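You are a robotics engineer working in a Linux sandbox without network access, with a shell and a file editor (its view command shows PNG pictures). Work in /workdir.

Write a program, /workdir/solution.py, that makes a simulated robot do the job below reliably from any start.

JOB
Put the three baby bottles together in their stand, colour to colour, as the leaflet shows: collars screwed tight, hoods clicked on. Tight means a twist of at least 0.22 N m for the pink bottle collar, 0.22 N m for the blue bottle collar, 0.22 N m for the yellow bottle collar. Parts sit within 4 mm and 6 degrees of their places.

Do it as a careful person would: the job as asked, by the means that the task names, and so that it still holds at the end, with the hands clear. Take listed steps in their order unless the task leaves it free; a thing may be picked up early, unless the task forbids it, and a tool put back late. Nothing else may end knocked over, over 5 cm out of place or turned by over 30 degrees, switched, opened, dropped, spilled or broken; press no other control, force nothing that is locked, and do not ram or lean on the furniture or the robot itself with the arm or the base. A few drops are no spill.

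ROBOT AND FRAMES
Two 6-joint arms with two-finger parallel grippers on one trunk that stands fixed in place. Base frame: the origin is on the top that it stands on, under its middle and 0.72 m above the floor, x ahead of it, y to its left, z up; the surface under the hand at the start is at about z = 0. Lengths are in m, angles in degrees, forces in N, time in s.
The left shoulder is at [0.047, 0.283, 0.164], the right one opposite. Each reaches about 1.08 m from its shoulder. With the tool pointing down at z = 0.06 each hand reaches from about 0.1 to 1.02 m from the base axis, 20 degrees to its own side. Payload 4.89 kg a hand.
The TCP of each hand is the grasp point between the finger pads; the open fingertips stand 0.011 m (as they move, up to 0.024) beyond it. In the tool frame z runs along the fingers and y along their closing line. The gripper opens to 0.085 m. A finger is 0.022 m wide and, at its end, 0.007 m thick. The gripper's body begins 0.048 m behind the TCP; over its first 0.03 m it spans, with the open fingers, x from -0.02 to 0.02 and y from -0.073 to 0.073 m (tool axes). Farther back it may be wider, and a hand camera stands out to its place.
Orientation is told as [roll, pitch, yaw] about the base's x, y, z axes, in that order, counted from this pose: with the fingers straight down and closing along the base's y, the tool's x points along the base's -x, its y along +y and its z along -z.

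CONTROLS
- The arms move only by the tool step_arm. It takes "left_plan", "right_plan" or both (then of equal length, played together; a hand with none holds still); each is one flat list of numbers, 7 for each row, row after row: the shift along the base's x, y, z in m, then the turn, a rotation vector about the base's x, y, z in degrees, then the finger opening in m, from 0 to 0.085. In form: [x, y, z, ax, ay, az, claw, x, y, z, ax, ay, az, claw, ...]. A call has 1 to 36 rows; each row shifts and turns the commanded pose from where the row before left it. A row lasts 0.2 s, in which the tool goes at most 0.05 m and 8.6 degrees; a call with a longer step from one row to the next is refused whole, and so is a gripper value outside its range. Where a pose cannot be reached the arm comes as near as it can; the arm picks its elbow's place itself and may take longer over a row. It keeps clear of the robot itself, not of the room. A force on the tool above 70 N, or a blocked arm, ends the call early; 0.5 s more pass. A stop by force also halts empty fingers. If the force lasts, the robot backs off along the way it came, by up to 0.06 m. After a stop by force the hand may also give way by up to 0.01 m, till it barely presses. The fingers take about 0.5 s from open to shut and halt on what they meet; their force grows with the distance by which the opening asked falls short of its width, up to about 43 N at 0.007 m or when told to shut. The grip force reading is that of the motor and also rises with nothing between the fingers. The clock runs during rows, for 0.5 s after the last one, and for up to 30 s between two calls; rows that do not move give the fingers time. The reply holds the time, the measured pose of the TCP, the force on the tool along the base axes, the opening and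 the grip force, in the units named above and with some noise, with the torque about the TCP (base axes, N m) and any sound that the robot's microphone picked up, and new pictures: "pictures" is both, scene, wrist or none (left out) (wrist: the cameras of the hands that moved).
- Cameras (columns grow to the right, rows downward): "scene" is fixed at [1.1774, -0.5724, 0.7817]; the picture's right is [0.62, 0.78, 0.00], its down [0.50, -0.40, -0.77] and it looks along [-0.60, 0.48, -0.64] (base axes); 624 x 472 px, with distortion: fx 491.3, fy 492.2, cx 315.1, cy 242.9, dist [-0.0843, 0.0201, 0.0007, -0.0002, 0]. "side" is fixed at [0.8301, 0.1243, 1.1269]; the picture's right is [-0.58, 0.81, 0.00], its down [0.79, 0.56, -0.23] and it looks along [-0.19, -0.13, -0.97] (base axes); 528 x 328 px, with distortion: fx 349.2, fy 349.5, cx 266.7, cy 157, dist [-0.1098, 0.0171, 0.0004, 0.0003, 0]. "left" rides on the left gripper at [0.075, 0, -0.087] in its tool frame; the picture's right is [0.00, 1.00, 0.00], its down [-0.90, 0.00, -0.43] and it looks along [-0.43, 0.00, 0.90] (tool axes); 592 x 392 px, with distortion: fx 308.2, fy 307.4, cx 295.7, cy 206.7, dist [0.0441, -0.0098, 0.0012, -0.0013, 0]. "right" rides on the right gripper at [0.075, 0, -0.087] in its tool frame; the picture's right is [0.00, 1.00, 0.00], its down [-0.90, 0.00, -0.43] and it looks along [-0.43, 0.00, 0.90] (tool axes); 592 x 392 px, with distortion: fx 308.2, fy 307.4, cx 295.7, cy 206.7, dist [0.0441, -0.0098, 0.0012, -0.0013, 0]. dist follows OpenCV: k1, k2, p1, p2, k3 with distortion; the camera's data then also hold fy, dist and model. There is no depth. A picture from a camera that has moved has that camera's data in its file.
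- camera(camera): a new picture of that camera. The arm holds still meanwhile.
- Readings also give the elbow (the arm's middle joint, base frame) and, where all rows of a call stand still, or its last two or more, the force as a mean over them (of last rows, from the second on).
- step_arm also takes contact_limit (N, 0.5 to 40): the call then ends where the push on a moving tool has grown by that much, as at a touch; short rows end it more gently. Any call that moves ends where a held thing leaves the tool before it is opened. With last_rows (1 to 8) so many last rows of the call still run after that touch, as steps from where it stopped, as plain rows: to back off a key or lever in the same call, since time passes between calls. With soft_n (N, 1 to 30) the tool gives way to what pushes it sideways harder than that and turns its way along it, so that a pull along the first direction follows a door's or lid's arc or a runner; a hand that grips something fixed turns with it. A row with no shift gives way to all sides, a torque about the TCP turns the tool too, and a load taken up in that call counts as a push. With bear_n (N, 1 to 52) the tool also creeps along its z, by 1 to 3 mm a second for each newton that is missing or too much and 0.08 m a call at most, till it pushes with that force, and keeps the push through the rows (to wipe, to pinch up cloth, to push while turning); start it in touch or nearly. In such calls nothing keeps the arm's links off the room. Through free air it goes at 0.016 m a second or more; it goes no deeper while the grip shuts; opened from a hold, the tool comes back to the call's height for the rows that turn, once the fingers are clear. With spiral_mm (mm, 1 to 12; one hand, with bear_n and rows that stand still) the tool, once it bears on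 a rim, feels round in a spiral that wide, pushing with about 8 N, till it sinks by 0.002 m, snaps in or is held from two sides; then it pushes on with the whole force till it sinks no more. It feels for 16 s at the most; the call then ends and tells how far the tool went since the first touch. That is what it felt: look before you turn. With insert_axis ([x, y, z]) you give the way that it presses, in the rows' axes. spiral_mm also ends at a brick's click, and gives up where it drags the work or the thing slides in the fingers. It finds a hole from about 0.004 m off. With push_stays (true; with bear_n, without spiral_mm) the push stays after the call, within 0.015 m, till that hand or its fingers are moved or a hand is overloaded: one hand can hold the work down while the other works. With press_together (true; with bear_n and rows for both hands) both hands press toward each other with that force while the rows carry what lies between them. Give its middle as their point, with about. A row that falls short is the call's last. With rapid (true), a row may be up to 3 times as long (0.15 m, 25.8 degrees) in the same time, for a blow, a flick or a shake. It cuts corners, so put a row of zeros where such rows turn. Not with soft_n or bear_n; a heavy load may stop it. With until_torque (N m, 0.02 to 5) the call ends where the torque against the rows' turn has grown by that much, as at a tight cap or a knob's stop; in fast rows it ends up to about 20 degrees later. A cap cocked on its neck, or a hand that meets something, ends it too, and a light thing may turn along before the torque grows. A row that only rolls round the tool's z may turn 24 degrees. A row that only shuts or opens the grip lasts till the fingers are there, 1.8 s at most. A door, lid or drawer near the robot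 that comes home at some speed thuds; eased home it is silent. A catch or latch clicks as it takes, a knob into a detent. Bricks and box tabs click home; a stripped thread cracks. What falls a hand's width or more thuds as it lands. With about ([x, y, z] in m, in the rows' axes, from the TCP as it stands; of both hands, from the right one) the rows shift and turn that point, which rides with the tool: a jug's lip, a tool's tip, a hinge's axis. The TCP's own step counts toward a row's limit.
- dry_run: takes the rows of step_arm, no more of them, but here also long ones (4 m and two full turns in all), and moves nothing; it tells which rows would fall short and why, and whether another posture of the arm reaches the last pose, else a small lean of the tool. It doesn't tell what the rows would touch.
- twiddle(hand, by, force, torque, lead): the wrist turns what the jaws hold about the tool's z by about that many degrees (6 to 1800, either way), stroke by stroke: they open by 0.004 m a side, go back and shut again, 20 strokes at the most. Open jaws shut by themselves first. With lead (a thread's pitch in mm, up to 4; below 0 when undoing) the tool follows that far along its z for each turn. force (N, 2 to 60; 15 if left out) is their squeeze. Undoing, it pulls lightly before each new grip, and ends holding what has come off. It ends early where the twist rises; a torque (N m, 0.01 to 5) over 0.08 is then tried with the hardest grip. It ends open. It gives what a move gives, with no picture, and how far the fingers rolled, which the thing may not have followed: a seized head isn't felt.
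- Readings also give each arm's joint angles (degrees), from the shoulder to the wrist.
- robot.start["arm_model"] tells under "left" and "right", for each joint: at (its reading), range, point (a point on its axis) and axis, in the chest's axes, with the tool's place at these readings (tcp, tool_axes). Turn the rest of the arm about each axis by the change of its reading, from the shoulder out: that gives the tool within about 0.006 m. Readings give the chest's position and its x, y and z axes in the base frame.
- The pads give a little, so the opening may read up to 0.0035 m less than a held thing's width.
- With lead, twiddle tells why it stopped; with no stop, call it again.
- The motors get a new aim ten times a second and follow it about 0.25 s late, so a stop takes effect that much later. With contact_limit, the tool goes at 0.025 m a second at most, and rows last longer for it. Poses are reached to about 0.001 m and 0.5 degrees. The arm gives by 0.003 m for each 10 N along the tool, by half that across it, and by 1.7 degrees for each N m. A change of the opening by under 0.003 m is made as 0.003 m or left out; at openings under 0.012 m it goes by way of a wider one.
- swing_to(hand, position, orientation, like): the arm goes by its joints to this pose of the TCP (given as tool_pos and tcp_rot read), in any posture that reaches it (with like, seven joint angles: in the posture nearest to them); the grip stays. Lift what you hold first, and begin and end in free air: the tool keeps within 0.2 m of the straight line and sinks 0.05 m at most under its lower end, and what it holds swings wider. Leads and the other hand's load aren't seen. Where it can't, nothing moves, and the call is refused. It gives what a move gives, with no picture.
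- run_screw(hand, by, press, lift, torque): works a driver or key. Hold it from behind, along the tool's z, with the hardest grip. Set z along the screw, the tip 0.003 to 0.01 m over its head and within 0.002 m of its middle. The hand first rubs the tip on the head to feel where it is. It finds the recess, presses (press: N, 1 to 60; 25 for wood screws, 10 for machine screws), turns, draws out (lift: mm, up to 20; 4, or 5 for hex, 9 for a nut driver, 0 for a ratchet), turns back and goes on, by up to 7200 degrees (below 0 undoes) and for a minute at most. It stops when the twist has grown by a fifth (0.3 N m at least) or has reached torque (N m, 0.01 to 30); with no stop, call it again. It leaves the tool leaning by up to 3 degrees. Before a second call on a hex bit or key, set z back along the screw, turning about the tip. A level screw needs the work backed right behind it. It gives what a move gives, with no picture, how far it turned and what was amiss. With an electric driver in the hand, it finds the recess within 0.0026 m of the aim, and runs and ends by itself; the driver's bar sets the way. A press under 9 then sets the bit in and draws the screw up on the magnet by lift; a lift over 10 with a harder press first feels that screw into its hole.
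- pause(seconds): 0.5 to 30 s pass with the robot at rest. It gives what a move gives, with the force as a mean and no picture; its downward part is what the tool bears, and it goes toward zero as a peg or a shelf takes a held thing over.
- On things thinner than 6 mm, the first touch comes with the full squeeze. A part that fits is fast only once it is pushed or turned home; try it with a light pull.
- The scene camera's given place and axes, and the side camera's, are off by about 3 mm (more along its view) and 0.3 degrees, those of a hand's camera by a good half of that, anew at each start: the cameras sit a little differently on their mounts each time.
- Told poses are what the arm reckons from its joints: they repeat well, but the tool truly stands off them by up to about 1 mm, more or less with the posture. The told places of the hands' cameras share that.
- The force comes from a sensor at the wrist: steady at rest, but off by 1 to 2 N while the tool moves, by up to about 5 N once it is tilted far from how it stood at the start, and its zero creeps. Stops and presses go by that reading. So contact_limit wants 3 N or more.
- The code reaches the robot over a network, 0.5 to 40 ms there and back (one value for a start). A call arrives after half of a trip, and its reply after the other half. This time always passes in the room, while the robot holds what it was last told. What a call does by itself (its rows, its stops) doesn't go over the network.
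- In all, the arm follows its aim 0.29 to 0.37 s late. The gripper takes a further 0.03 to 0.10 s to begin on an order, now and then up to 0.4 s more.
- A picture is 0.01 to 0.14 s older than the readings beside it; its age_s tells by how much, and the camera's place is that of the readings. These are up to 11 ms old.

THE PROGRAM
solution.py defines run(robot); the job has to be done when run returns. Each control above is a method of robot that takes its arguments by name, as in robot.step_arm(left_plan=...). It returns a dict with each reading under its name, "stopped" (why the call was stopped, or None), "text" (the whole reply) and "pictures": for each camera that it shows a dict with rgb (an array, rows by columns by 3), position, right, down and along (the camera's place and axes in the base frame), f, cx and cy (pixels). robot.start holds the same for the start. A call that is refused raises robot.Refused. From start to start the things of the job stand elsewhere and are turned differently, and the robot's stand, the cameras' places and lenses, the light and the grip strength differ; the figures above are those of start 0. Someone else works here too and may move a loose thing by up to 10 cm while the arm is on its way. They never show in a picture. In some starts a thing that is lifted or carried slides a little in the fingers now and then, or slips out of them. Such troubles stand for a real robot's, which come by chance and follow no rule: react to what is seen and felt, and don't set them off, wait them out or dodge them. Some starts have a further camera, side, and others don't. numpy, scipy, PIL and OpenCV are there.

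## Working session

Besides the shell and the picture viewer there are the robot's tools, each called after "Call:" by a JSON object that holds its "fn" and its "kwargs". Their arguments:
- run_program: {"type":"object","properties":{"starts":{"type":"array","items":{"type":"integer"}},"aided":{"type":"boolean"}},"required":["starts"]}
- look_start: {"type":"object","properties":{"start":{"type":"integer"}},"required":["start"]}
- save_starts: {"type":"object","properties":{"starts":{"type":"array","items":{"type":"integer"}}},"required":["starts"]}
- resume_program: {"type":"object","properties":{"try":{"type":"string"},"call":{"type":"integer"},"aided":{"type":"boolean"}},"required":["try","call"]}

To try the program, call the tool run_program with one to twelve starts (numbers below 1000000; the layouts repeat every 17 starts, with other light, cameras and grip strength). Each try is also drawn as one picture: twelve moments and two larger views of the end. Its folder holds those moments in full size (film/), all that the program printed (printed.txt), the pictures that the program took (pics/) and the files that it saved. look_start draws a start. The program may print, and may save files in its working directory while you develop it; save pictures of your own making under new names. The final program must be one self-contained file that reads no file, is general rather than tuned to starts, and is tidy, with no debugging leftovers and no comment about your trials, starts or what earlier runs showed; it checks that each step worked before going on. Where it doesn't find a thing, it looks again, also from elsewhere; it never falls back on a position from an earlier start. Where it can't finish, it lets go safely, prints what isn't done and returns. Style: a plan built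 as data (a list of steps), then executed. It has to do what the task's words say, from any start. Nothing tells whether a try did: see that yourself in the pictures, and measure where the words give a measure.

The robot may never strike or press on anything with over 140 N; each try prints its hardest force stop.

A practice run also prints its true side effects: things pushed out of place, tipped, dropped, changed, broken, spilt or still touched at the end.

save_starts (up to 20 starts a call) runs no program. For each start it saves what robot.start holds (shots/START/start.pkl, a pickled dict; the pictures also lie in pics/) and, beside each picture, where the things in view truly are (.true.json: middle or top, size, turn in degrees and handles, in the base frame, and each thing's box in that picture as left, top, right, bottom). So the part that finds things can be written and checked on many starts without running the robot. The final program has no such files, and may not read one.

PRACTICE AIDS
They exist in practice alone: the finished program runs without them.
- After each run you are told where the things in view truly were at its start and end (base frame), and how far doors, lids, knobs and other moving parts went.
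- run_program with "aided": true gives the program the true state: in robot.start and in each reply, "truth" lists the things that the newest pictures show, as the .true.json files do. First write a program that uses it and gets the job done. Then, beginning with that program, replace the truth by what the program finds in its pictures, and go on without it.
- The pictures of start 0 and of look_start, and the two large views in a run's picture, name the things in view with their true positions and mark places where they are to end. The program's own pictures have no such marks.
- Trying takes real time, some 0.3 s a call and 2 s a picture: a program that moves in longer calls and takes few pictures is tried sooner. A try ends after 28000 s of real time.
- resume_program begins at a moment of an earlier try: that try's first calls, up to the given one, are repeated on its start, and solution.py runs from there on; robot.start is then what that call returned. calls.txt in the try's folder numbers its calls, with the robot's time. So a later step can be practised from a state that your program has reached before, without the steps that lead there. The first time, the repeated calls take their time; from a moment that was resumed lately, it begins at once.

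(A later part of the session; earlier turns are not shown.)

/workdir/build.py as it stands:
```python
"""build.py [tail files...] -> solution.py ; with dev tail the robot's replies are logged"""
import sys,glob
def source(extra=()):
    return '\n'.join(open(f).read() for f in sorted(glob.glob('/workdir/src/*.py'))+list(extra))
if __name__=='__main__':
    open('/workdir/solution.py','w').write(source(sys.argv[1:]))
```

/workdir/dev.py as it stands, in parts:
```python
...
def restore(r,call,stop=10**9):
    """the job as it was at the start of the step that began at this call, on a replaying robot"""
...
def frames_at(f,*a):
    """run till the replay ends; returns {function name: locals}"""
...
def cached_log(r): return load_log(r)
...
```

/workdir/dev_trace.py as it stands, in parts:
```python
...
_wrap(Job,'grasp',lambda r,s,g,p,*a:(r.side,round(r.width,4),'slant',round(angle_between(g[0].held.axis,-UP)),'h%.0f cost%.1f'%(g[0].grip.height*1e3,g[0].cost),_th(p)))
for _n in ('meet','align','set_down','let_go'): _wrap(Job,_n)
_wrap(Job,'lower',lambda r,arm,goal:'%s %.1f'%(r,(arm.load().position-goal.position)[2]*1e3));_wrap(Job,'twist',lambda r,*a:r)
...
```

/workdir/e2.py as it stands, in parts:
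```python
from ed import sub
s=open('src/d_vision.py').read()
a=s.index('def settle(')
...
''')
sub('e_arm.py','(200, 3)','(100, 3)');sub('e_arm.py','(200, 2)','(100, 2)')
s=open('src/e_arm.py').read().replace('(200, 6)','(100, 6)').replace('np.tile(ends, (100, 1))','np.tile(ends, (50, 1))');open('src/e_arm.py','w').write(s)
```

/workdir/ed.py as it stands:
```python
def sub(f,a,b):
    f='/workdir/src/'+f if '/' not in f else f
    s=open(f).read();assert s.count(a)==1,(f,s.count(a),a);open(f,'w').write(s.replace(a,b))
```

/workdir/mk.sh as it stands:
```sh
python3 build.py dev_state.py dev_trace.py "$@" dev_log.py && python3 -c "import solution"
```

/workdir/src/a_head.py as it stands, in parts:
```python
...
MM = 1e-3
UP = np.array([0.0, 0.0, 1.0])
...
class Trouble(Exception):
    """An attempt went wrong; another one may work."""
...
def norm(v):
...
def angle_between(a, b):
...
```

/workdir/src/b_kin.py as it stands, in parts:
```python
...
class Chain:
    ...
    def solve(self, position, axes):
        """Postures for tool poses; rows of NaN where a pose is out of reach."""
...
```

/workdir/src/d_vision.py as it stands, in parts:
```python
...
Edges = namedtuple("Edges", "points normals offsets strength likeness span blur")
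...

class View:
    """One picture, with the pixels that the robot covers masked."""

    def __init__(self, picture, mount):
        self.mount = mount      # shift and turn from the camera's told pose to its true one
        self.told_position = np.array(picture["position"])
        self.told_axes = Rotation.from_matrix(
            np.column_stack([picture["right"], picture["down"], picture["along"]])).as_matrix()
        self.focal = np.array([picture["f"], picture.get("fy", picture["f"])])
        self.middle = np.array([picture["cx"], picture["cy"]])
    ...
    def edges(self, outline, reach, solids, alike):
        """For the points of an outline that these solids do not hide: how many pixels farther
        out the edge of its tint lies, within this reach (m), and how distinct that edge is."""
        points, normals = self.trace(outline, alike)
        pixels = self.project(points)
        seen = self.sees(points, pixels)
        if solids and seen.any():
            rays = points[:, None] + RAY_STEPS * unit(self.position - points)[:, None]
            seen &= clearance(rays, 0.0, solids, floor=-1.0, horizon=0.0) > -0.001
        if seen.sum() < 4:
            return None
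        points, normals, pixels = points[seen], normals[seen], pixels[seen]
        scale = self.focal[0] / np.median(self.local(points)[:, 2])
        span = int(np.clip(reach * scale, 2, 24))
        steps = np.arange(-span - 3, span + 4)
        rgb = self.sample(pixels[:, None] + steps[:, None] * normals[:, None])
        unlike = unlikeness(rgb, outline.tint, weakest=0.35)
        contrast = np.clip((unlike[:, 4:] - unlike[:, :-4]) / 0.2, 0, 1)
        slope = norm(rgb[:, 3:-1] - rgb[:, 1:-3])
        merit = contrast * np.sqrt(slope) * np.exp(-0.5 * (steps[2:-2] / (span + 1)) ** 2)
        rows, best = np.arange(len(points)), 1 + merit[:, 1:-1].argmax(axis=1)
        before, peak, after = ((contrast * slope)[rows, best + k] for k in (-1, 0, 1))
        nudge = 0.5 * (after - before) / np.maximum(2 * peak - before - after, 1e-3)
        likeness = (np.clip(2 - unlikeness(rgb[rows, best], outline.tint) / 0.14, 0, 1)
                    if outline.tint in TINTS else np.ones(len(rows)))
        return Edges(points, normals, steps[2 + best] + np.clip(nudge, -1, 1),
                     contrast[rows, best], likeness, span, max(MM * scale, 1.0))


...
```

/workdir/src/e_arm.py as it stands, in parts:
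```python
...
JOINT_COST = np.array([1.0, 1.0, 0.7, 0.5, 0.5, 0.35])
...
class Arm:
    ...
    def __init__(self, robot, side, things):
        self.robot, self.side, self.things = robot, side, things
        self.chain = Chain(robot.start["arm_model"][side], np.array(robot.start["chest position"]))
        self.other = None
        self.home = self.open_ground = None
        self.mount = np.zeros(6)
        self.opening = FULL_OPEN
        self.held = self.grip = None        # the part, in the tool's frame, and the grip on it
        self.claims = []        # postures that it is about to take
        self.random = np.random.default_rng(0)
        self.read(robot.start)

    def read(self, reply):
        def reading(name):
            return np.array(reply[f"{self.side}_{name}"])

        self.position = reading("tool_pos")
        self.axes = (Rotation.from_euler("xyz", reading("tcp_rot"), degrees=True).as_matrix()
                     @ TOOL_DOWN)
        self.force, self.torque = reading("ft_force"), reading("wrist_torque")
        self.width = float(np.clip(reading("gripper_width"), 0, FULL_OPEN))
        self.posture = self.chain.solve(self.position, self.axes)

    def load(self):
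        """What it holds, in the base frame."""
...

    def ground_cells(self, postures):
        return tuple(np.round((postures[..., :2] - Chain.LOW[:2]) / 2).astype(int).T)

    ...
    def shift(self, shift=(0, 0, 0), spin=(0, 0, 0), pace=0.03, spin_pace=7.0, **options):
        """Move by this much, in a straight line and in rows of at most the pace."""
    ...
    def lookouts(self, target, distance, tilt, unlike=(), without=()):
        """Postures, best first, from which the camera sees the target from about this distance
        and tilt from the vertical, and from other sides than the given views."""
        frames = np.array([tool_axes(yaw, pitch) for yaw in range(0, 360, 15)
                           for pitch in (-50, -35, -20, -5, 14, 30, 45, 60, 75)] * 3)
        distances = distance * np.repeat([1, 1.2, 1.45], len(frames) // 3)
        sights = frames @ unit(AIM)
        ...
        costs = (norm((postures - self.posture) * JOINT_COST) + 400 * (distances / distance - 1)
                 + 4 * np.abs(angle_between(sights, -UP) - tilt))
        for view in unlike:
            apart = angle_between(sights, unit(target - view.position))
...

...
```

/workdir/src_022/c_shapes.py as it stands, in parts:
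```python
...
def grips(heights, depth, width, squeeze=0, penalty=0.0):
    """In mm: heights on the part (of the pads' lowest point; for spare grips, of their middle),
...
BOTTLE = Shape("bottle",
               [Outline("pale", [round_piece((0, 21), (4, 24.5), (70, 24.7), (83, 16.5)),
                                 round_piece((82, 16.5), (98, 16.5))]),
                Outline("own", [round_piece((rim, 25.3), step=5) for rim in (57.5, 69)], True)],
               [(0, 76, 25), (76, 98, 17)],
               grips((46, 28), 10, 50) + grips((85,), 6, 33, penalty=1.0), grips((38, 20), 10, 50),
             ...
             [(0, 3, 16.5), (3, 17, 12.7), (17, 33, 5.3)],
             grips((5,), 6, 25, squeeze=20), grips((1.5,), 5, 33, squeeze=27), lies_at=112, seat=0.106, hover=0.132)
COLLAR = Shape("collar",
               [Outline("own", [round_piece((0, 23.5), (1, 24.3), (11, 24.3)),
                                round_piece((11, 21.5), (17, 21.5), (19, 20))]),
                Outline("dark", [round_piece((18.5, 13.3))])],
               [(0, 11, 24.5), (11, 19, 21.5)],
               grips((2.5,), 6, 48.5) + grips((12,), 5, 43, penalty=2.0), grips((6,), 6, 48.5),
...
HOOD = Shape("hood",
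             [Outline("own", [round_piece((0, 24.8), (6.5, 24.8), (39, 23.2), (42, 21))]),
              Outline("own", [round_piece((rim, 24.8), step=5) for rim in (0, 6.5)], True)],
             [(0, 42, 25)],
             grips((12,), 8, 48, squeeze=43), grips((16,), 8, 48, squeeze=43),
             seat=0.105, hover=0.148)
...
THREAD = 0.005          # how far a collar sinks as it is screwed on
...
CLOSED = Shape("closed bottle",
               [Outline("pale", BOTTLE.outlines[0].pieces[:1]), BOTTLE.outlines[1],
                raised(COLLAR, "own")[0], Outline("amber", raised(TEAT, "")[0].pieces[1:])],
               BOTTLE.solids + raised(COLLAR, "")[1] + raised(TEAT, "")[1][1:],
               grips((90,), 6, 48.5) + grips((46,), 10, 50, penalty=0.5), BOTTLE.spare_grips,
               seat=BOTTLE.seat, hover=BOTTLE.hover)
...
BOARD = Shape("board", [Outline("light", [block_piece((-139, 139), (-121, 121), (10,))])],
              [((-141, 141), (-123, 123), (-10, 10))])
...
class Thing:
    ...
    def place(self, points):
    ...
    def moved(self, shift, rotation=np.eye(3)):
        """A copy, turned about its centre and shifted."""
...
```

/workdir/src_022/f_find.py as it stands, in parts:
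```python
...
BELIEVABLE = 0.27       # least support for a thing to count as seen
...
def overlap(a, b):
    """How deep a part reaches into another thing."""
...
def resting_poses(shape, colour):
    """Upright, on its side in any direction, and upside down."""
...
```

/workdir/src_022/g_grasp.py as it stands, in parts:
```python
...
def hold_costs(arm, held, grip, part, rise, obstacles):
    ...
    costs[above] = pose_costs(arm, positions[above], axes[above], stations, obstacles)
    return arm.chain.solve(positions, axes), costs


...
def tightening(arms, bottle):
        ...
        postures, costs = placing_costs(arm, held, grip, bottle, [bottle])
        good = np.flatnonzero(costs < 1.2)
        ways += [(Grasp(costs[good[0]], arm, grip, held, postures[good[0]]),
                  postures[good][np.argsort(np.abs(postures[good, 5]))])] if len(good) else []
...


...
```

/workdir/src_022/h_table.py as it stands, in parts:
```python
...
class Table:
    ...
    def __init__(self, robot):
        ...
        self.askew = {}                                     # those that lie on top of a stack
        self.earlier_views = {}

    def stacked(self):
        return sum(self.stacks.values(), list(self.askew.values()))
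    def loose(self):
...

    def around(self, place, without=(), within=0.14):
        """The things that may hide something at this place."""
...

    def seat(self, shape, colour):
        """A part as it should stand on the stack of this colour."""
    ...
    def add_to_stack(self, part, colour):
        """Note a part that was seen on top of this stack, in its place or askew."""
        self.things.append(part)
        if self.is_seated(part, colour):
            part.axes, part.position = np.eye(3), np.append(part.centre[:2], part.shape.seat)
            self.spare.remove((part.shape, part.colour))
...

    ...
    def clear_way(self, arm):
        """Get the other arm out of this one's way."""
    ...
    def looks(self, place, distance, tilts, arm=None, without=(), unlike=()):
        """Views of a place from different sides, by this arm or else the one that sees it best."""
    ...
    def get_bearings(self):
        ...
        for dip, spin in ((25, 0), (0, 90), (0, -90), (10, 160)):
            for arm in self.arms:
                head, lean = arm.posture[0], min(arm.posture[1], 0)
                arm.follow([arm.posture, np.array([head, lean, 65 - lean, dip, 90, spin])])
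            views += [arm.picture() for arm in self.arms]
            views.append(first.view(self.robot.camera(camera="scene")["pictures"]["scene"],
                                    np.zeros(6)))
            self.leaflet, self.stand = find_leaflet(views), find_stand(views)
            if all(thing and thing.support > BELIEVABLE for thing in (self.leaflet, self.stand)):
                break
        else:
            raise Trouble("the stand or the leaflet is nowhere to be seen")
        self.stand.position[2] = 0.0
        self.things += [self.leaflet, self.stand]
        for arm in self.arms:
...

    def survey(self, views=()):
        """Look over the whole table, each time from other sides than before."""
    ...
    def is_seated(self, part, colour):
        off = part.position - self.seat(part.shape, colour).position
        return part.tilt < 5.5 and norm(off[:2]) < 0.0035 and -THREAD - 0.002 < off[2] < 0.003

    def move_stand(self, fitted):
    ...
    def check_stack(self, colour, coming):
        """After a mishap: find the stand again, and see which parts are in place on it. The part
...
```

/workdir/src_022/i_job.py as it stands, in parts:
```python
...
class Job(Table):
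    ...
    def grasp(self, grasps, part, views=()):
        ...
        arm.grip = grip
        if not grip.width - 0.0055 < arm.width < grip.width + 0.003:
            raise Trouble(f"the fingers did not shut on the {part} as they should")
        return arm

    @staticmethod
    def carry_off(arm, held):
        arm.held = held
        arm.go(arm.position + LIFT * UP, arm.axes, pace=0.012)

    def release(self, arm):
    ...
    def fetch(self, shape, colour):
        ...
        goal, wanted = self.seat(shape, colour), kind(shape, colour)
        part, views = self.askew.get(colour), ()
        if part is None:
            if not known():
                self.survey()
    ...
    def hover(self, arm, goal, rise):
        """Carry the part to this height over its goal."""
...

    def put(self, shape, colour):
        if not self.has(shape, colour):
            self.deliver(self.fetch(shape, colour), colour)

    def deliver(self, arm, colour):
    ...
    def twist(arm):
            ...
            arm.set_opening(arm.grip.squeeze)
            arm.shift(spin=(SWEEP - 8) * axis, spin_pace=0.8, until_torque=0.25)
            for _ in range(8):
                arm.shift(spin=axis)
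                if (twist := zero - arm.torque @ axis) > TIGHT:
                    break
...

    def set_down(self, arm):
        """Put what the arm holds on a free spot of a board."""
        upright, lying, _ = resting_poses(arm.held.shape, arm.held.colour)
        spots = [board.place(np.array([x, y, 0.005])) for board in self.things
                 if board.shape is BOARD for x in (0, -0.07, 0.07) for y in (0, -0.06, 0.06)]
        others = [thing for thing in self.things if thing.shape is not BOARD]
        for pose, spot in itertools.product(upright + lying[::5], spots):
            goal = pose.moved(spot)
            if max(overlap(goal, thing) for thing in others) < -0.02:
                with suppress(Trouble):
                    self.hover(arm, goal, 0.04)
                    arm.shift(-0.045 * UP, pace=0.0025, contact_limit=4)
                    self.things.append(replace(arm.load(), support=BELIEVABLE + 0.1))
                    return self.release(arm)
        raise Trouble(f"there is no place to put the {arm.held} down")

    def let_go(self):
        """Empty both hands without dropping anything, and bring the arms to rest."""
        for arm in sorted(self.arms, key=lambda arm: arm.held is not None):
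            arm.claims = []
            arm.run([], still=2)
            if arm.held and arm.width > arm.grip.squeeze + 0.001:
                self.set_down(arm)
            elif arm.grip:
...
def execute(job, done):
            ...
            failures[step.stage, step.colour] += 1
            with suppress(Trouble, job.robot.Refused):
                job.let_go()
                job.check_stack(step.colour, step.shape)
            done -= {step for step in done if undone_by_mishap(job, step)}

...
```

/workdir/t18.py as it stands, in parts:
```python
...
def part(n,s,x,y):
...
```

```bash
cd /workdir && cat > e3.py <<'E'
from ed import sub
sub('d_vision.py','''        contrast = np.clip((unlike[:, 4:] - unlike[:, :-4]) / 0.2, 0, 1)
''','''        contrast = np.maximum(np.clip((unlike[:, 4:] - unlike[:, :-4]) / 0.2, 0, 1),
                              shine := glare(rgb[:, :-4], rgb[:, 4:]) * (outline.tint == "yellow"))
''')
sub('d_vision.py','''        return Edges(points, normals, steps[2 + best] + np.clip(nudge, -1, 1),
                     contrast[rows, best], likeness, span, max(MM * scale, 1.0))
''','''        return Edges(points, normals, steps[2 + best] + np.clip(nudge, -1, 1), contrast[rows, best],
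                     np.maximum(likeness, shine[rows, best]), span, max(MM * scale, 1.0))
''')
sub('d_vision.py','''class View:
''','''def glare(inner, outer):
    """Glare turns yellow to the tint of wood; then only its brightness tells it apart."""
    return (0.8 * np.clip((inner[..., 0] - 225) / 20, 0, 1)
            * np.clip((inner[..., 1] - outer[..., 1]) / 25, 0, 1))


class View:
''')
E
python3 e3.py; python3 t35.py 022_start0 022_start5 022_start11 | grep -v 'approach 1'; cat t5.py | head -30
```

```text
022_start0 333 refit_stacked 2 teat old [ 0.2 -0.5  0. ] 0.39 new [ 0.2 -0.5  0. ] 0.39
022_start5 200 refit_load 2 teat old [ 0.2 -0.5 -0.8] 0.38 new [ 0.2 -0.5 -0.8] 0.37
022_start5 221 refit_load 2 teat old [0.7 0.6 0.2] 0.39 new [0.7 0.6 0.2] 0.39
022_start5 339 refit_load 2 yellow collar old [ 0.6 -4.6 11.4] 0.46 new [ 0.4 -0.2  0.1] 0.69
022_start5 342 refit_load 2 yellow collar old [  1.2  -4.  -10.9] 0.52 new [  1.2  -4.1 -10.9] 0.54
022_start5 342 refit_stacked 2 teat old [ 0.3 -0.6  0.1] 0.37 new [ 0.3 -0.6  0.1] 0.37
022_start5 349 deliver 2 yellow collar old [ 0.3 -0.1  1.6] 0.72 new [ 0.1 -0.9 -6. ] 0.67
022_start5 413 refit_stacked 1 pink closed bottle old [ 1.  -0.   0.2] 0.32 new [ 1.  -0.   0.2] 0.32
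022_start5 437 refit_stacked 2 teat old [  0.4 -67.4   0.1] 0.03 new [  0.4 -67.4   0.1] 0.03
approach refit 38 old [2.98 2.28 2.09] new [2.97 2.28 2.11] [0.72 0.72]
approach settle 37 old [0.81 0.91 0.28] new [0.81 0.91 0.28] [0.76 0.76]
deliver settle 35 old [0.61 0.58 0.05] new [0.59 0.58 0.18] [0.73 0.73]
refit_load settle 38 old [0.65 0.83 1.13] new [0.64 0.72 0.83] [0.67 0.67]
refit_stacked refit 50 old [0.6  1.53 0.06] new [0.6  1.53 0.06] [0.61 0.61]
screw settle 6 old [0.58 0.8  0.  ] new [0.57 0.81 0.  ] [0.82 0.82]
from dev import *
import dev
for r in [RUNS[int(i)] for i in sys.argv[1:]]:
    vs,things,L,Rr=surveyed(r);tr=truth(start_of(r))
    vol=Volume(vs,0.004,PART_LEVELS)
    boards=find_boards(vol,vs)
    cands=[];_r=dev.refit
    def rf(*a,**k):
        x=_r(*a,**k);cands.append(x);return x
    dev.refit=rf;parts=find_parts(vol,vs,ALL,things,[]);dev.refit=_r;posts=find_posts(vol,parts,boards)
    out=[]
    for p in sorted(parts,key=lambda p:p.shape.name):
        t=match(p,tr);e=(p.centre-t['centre'])*1e3
        rivals=[c for c in cands if norm(c.centre-p.centre)<0.03 and (c.shape is not p.shape or c.colour!=p.colour or angle_between(c.axis,p.axis)>40)]
        rv=max(rivals,key=merit,default=None)
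        if norm(e)>4 or abs(p.tilt-t['tilt'])>10 or merit(p)<0.42 or (rv and merit(rv)>merit(p)-0.1): out.append(f'{p} e={norm(e):.0f} t{p.tilt:.0f}/{t["tilt"]} {p.support:.2f} '+(f'<{rv} {rv.tilt:.0f} {merit(rv):.2f}>' if rv else ''))
    far=[c for c in cands if all(norm(c.centre-t['centre'])>0.04 for t in tr[:]) and overlap(c,things[1])<0.008]
    print(r,len(parts),len(posts),out,'ghost',[(str(c),c.centre.round(2).tolist(),round(float(merit(c)),2)) for c in sorted(far,key=merit)[-1:]])
    pickle.dump([(p.shape.name,p.colour,p.position,p.axes) for p in parts+boards+posts+things],open(f'v/{r}.pkl','wb'))
```

```bash
cd /workdir && cat runs/022_start*/trace.txt | grep "= ('" | awk -F"'" '{split($8,a," "); k=(a[1]=="vent"||a[1]=="teat")?a[1]:a[2]; print k,$3,$6}' | sed 's/cost.*//' | sort | awk '{k=$1" "$4" "$5; v[k]=v[k]" "$3} END{for(k in v) print k":"v[k]}'; python3 - <<'E'
from dev import *
import collections
d=collections.defaultdict(list)
for r in ('022_start0','022_start5','022_start11'):
    for n,kw,c in cached_log(r):
        for s in ('left','right'):
            if n=='step_arm' and s+'_plan' in kw: d[round(kw[s+'_plan'][-1]*1e3)].append(round(c[s+'_gripper_width']*1e3,1))
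for k in sorted(d): print(k,sorted(set(d[k]))[:40])
E
```

```text
hood h12 : 0.0459, 0.0459, 0.046, 0.0465,
collar h2 : 0.0471, 0.0483, 0.0483, 0.0483, 0.0488, 0.0488, 0.0488, 0.0488,
closed h90 : 0.0477, 0.0483, 0.0488, 0.0488, 0.0489, 0.0489, 0.0489,
teat h5 : 0.0204, 0.0207, 0.0207, 0.0207, 0.0212, 0.0212, 0.0212,
bottle h46 : 0.0483, 0.0492, 0.0497, 0.0497, 0.0499, 0.0501, 0.0501, 0.0501,
vent h67 : 0.0108, 0.0108, 0.0108, 0.0108, 0.0108, 0.0108, 0.0108,
closed h38 : 0.0483, 0.0488, 0.0492, 0.0492, 0.0495, 0.0499,
bottle h85 : 0.0327, 0.0327,
0 [0.0, 10.3, 10.8, 32.7, 47.1, 47.6, 47.7, 48.0, 48.1, 48.3, 48.8, 48.9, 49.2, 49.5, 49.7, 49.9, 50.1]
20 [19.5, 19.6, 20.0, 20.1, 20.4, 20.7, 21.2, 21.9]
29 [28.3, 28.8, 28.9, 29.1, 29.2, 29.3, 29.7]
43 [42.8, 43.2, 43.5, 43.6, 45.9, 46.0, 46.5, 47.7, 48.0, 48.3]
51 [50.7, 51.3]
66 [66.0, 66.3, 66.4, 66.5, 66.7, 66.8, 66.9, 67.2]
68 [66.3, 66.9, 67.2, 67.5, 67.6, 68.0, 68.1, 68.3, 68.4, 68.8, 69.3]
85 [84.8, 84.9, 85.1, 85.2]
```

```bash
cd /workdir && python3 - <<'E'
from dev import *
import collections
d=collections.defaultdict(list)
for r in ('022_start0','022_start5','022_start11'):
    for n,kw,c in cached_log(r):
        for s in ('left','right'):
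            if n=='step_arm' and s+'_plan' in kw: d[round(kw[s+'_plan'][-1]*1e3)].append((round(c[s+'_gripper_width']*1e3,1),c[s+'_gripper_force']))
for k in (20,43,0): print(k,sorted(set(d[k]))[::(1 if k else 8)])
E
grep -rh "left the\|leaves\|slid" runs/*/printed.txt | sort | uniq -c | head
```

```text
20 [(19.5, 0.0), (19.5, 0.1), (19.5, 0.2), (19.6, 0.0), (19.6, 0.1), (19.6, 0.2), (19.6, 0.5), (20.0, 1.6), (20.1, 0.0), (20.1, 0.1), (20.1, 1.0), (20.4, 0.1), (20.4, 1.4), (20.4, 2.5), (20.4, 3.2), (20.4, 3.3), (20.4, 3.6), (20.4, 3.7), (20.4, 4.0), (20.7, 1.9), (20.7, 2.2), (20.7, 2.5), (20.7, 2.7), (20.7, 2.9), (20.7, 3.1), (20.7, 3.2), (20.7, 4.1), (20.7, 4.2), (20.7, 4.3), (20.7, 4.4), (20.7, 4.8), (21.2, 3.1), (21.2, 3.4), (21.2, 3.7), (21.2, 3.8), (21.2, 4.0), (21.2, 4.1), (21.2, 4.3), (21.2, 4.4), (21.2, 4.5), (21.2, 4.6), (21.2, 4.7), (21.2, 4.8), (21.2, 4.9), (21.9, 4.3)]
43 [(42.8, 0.0), (42.8, 0.1), (42.8, 0.2), (43.2, 0.0), (43.2, 0.1), (43.2, 0.2), (43.5, 0.0), (43.5, 0.1), (43.6, 0.0), (45.9, 11.5), (45.9, 11.6), (45.9, 11.8), (45.9, 14.0), (45.9, 14.2), (45.9, 14.3), (45.9, 14.4), (45.9, 14.7), (45.9, 15.0), (46.0, 11.8), (46.0, 12.2), (46.0, 12.3), (46.0, 12.6), (46.5, 14.1), (47.7, 19.8), (48.0, 25.6), (48.3, 23.6), (48.3, 25.6)]
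0 [(0.0, 34.2), (10.8, 40.8), (10.8, 42.4), (10.8, 46.6), (32.7, 42.3), (32.7, 43.3), (47.6, 47.0), (47.7, 42.7), (48.1, 40.3), (48.3, 40.6), (48.3, 42.3), (48.8, 40.1), (48.8, 41.0), (48.8, 48.2), (48.9, 42.9), (49.2, 42.8), (49.7, 40.8), (49.9, 40.6), (50.1, 47.6)]
```

```bash
cd /workdir && cat > e4.py <<'E'
from ed import sub
sub('c_shapes.py','''             grips((5,), 6, 25, squeeze=20), grips((1.5,), 5, 33, squeeze=27), lies_at=112, seat=0.106, hover=0.132)''',
'''             grips((5,), 6, 25, squeeze=18), grips((1.5,), 5, 33, squeeze=26),
             lies_at=112, seat=0.106, hover=0.132)''')
sub('e_arm.py','''        self.claims = []        # postures that it is about to take
''','''        self.claims = []        # postures that it is about to take
        self.mishaps = []       # postures in which something has gone wrong
''')
sub('e_arm.py','''        self.posture = self.chain.solve(self.position, self.axes)

''','''        self.pinches = reading("gripper_force") > 1.0 and self.width > 0.002
        self.posture = self.chain.solve(self.position, self.axes)

''')
sub('e_arm.py','''    def ground_cells(self, postures):''','''    def wariness(self, postures):
        """From 0 up: how near postures are to those of earlier mishaps."""
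        return sum(np.nan_to_num(np.exp(-(norm((postures - mishap) * JOINT_COST) / 10) ** 2))
                   for mishap in self.mishaps)

    def ground_cells(self, postures):''')
sub('e_arm.py','''                 + 4 * np.abs(angle_between(sights, -UP) - tilt))
''','''                 + 4 * np.abs(angle_between(sights, -UP) - tilt) + 100 * self.wariness(postures))
        if self.other.held:     # its fingers would hide the part
            costs += 60 * (np.abs(sights @ self.other.axes[:, 1]) > 0.76)
''')
sub('g_grasp.py','''    return arm.chain.solve(positions, axes), costs
''','''    postures = arm.chain.solve(positions, axes)
    return postures, costs + 2 * arm.wariness(postures)
''')
sub('g_grasp.py','''        good = np.flatnonzero(costs < 1.2)
''','''        good = np.flatnonzero(costs < min(costs.min(), 4) + 1.2)
''')
sub('h_table.py','''        off = part.position - self.seat(part.shape, colour).position
        return part.tilt < 5.5 and norm(off[:2]) < 0.0035 and -THREAD - 0.002 < off[2] < 0.003
''','''        """A collar may lie cocked on top of its thread; screwing takes it down."""
        off = part.position - self.seat(part.shape, colour).position
        tilt, aside, above = (10, 0.0045, 0.006) if part.shape is COLLAR else (5.5, 0.0035, 0.003)
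        return part.tilt < tilt and norm(off[:2]) < aside and -THREAD - 0.002 < off[2] < above
''')
sub('h_table.py','''    def around(self, place,''','''    def missing(self):
        """Whether a part is neither in place nor known to lie somewhere."""
        return len(self.loose()) + len(self.askew) < len(self.spare)

    def around(self, place,''')
sub('h_table.py','''        self.earlier_views = {}
''','''        self.earlier_views = {}
        self.taken = None                                   # the last part picked up, as it lay
''')
sub('i_job.py','''        if not grip.width - 0.0055 < arm.width < grip.width + 0.003:
''','''        if not (arm.pinches and grip.width - 0.008 < arm.width < grip.width + 0.003):
''')
sub('i_job.py','''    @staticmethod
    def carry_off(arm, held):
        arm.held = held
''','''    def carry_off(self, arm, held):
        arm.held = held
        self.taken = arm.load()
''')
sub('i_job.py','''        part, views = self.askew.get(colour), ()
        if part is None:
''','''        if part := self.askew.get(colour):
            views = self.looks(part.centre, 0.24, (35, 50), without=self.stacked())
        else:
''')
sub('i_job.py','''    def put(self, shape, colour):
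        if not self.has''','''    def put(self, shape, colour):
        if colour in self.askew:        # it may have slid into place by now
            self.check_stack(colour, shape)
        if not self.has''')
sub('i_job.py','''spin_pace=0.8, until_torque=0.25)
            for _ in range(8):
                arm.shift(spin=axis)
''','''spin_pace=0.8, until_torque=0.2)
            for _ in range(16):
                arm.shift(spin=0.5 * axis)
''')
s=open('src/i_job.py').read()
a=s.index('    def set_down(self, arm):');b=s.index('    def let_go(self):')
s=s[:a]+'''    def set_down(self, arm):
        """Put what the arm holds back where it was, or on a free spot of a board; upright if
        that can be done."""
        upright, lying, _ = resting_poses(arm.held.shape, arm.held.colour)
        spots = [board.place(np.array([x, y, 0.005])) for board in self.things
                 if board.shape is BOARD for x in (0, -0.07, 0.07) for y in (0, -0.06, 0.06)]
        others = [thing for thing in self.things if thing.shape is not BOARD]
        goals = [pose.moved(spot) for pose in upright + lying[::5] for spot in spots]
        goals = [goal for goal in goals if max(overlap(goal, thing) for thing in others) < -0.02]
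        goals = sorted([self.taken, *goals], key=lambda goal: goal.tilt > 15)
        for slip, goal in itertools.product((0.004, 0.02), goals):
            with suppress(Trouble):
                self.hover(arm, goal.moved(slip * UP), 0.04)
                arm.shift(-(0.045 + slip) * UP, pace=0.0025, contact_limit=4)
                self.things.append(replace(arm.load(), support=BELIEVABLE + 0.1))
                return self.release(arm)
        raise Trouble(f"there is no place to put the {arm.held} down")

'''+s[b:]
open('src/i_job.py','w').write(s)
sub('i_job.py','''            if arm.held and arm.width > arm.grip.squeeze + 0.001:
''','''            if arm.held and arm.pinches:
''')
sub('i_job.py','''            with suppress(Trouble, job.robot.Refused):
                job.let_go()
                job.check_stack(step.colour, step.shape)
''','''            with suppress(Trouble, job.robot.Refused):
                job.recover(step.shape, step.colour)
''')
sub('i_job.py','''        for arm in self.arms:
            self.clear_way(arm)

''','''        for arm in self.arms:
            self.clear_way(arm)

    def recover(self, shape, colour):
        """Let go, and find out how things stand."""
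        for arm in self.arms:
            arm.mishaps.append(arm.posture)
        self.let_go()
        self.check_stack(colour, shape)
        if self.missing():
            self.survey()

''')
E
python3 e4.py; grep -n "def check_stack" -A28 src/h_table.py | tail -18
```

```text
223-        top = self.askew.pop(colour, None)
224-        if top is None and kind(coming, colour) in self.spare and not self.has(coming, colour):
225-            top = self.seat(coming, colour)
226-        self.things[:] = [thing for thing in self.things if thing is not top]
227-        if top:
228-            seen = settle(top, views, reaches=WIDE, among=self.around(spot))
229-            if seen.support > BELIEVABLE + 0.1 and seen.position[2] > top.shape.seat - 0.007:
230-                return self.add_to_stack(seen, colour)
231-        while stack:
232-            top = self.take_off_stack(colour)
233-            seen = settle(top, views, reaches=WIDE, among=self.around(spot))
234-            if seen.support > BELIEVABLE / 2:
235-                return self.add_to_stack(seen if seen.support > BELIEVABLE else top, colour)
236-
237-    # ---- making room
238-
239-    def with_room(self, plan):
240-        """What the plan gives; if it gives nothing, after the leaflet has been slid aside."""
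```

```bash
cd /workdir && cat > e5.py <<'E'
from ed import sub
sub('h_table.py','''        self.things.append(part)
        if self.is_seated(part, colour):
''','''        same = [other for other in self.loose()
                if other.shape is part.shape and norm(other.centre - part.centre) < 0.03]
        self.things[:] = [thing for thing in self.things if thing not in same] + [part]
        if self.is_seated(part, colour):
''')
sub('../dev_trace.py',"for _n in ('meet','align','set_down','let_go')","for _n in ('meet','align','set_down','let_go','recover')")
E
python3 e5.py; cat > t37.py <<'E'
from dev import *
def up(job):
    for a in job.arms: a.mishaps=[];a.pinches=False
    job.taken=None;return job
for r,c,act,sh,col in (('022_start0',38,'put',BOTTLE,'pink'),('022_start0',276,'screw',COLLAR,'pink'),('022_start0',297,'tighten',CLOSED,'pink'),('022_start0',361,'tighten',CLOSED,'blue'),('022_start0',500,'press',HOOD,'pink'),('022_start0',59,'put',BOTTLE,'blue')):
    job=up(restore(r,c));t=time.time();f=frames_at(getattr(job,act),sh,col);print(act,job.robot.i,time.time()-t)
    if act=='tighten' and f: print(f['tighten']['lifted'],f['tighten']['meeting'].grasps[0].cost,f['tighten']['meeting'].grasps[0].posture)
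job=up(restore('022_start0',59));f=frames_at(job.put,BOTTLE,'blue');frames_at(job.recover,BOTTLE,'blue');print(job.robot.i)
E
python3 t37.py; sh mk.sh
```

```text
ended: End("diverged at 52: step_arm['left_plan'] vs camera['camera']")
put 52 4.293311357498169
returned
screw 297 0.3285679817199707
pink collar: 0.68 N m
returned
tighten 318 1.6849143505096436
ended: End("diverged at 368: step_arm['left_plan'] vs step_arm['right_plan']")
tighten 368 5.775918960571289
True 0.7932370406718035 [ 28.7878  -4.4306 109.1745 -15.7376  82.5799 155.3787]
returned
press 506 0.10802412033081055
ended: End("diverged at 71: step_arm['right_plan'] vs step_arm['left_plan']")
put 71 8.112121105194092
ended: End("diverged at 71: step_arm['right_plan'] vs step_arm['left_plan']")
ended: End("diverged at 72: step_arm['left_plan'] vs step_arm['right_plan']")
72Traceback (most recent call last):
  File "/workdir/e5.py", line 9, in <module>
    sub('../dev_trace.py',"for _n in ('meet','align','set_down','let_go')","for _n in ('meet','align','set_down','let_go','recover')")
    ~~~^^^^^^^^^^^^^^^^^^^^^^^^^^^^^^^^^^^^^^^^^^^^^^^^^^^^^^^^^^^^^^^^^^^^^^^^^^^^^^^^^^^^^^^^^^^^^^^^^^^^^^^^^^^^^^^^^^^^^^^^^^^^^^^
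  File "/workdir/ed.py", line 3, in sub
    s=open(f).read();assert s.count(a)==1,(f,s.count(a),a);open(f,'w').write(s.replace(a,b))
      ~~~~^^^
FileNotFoundError: [Errno 2] No such file or directory: '../dev_trace.py'
```

```bash
cd /workdir && sed -i "s/for _n in ('meet','align','set_down','let_go')/for _n in ('meet','align','set_down','let_go','recover')/" dev_trace.py && sh mk.sh
```

```text
(no output)
```

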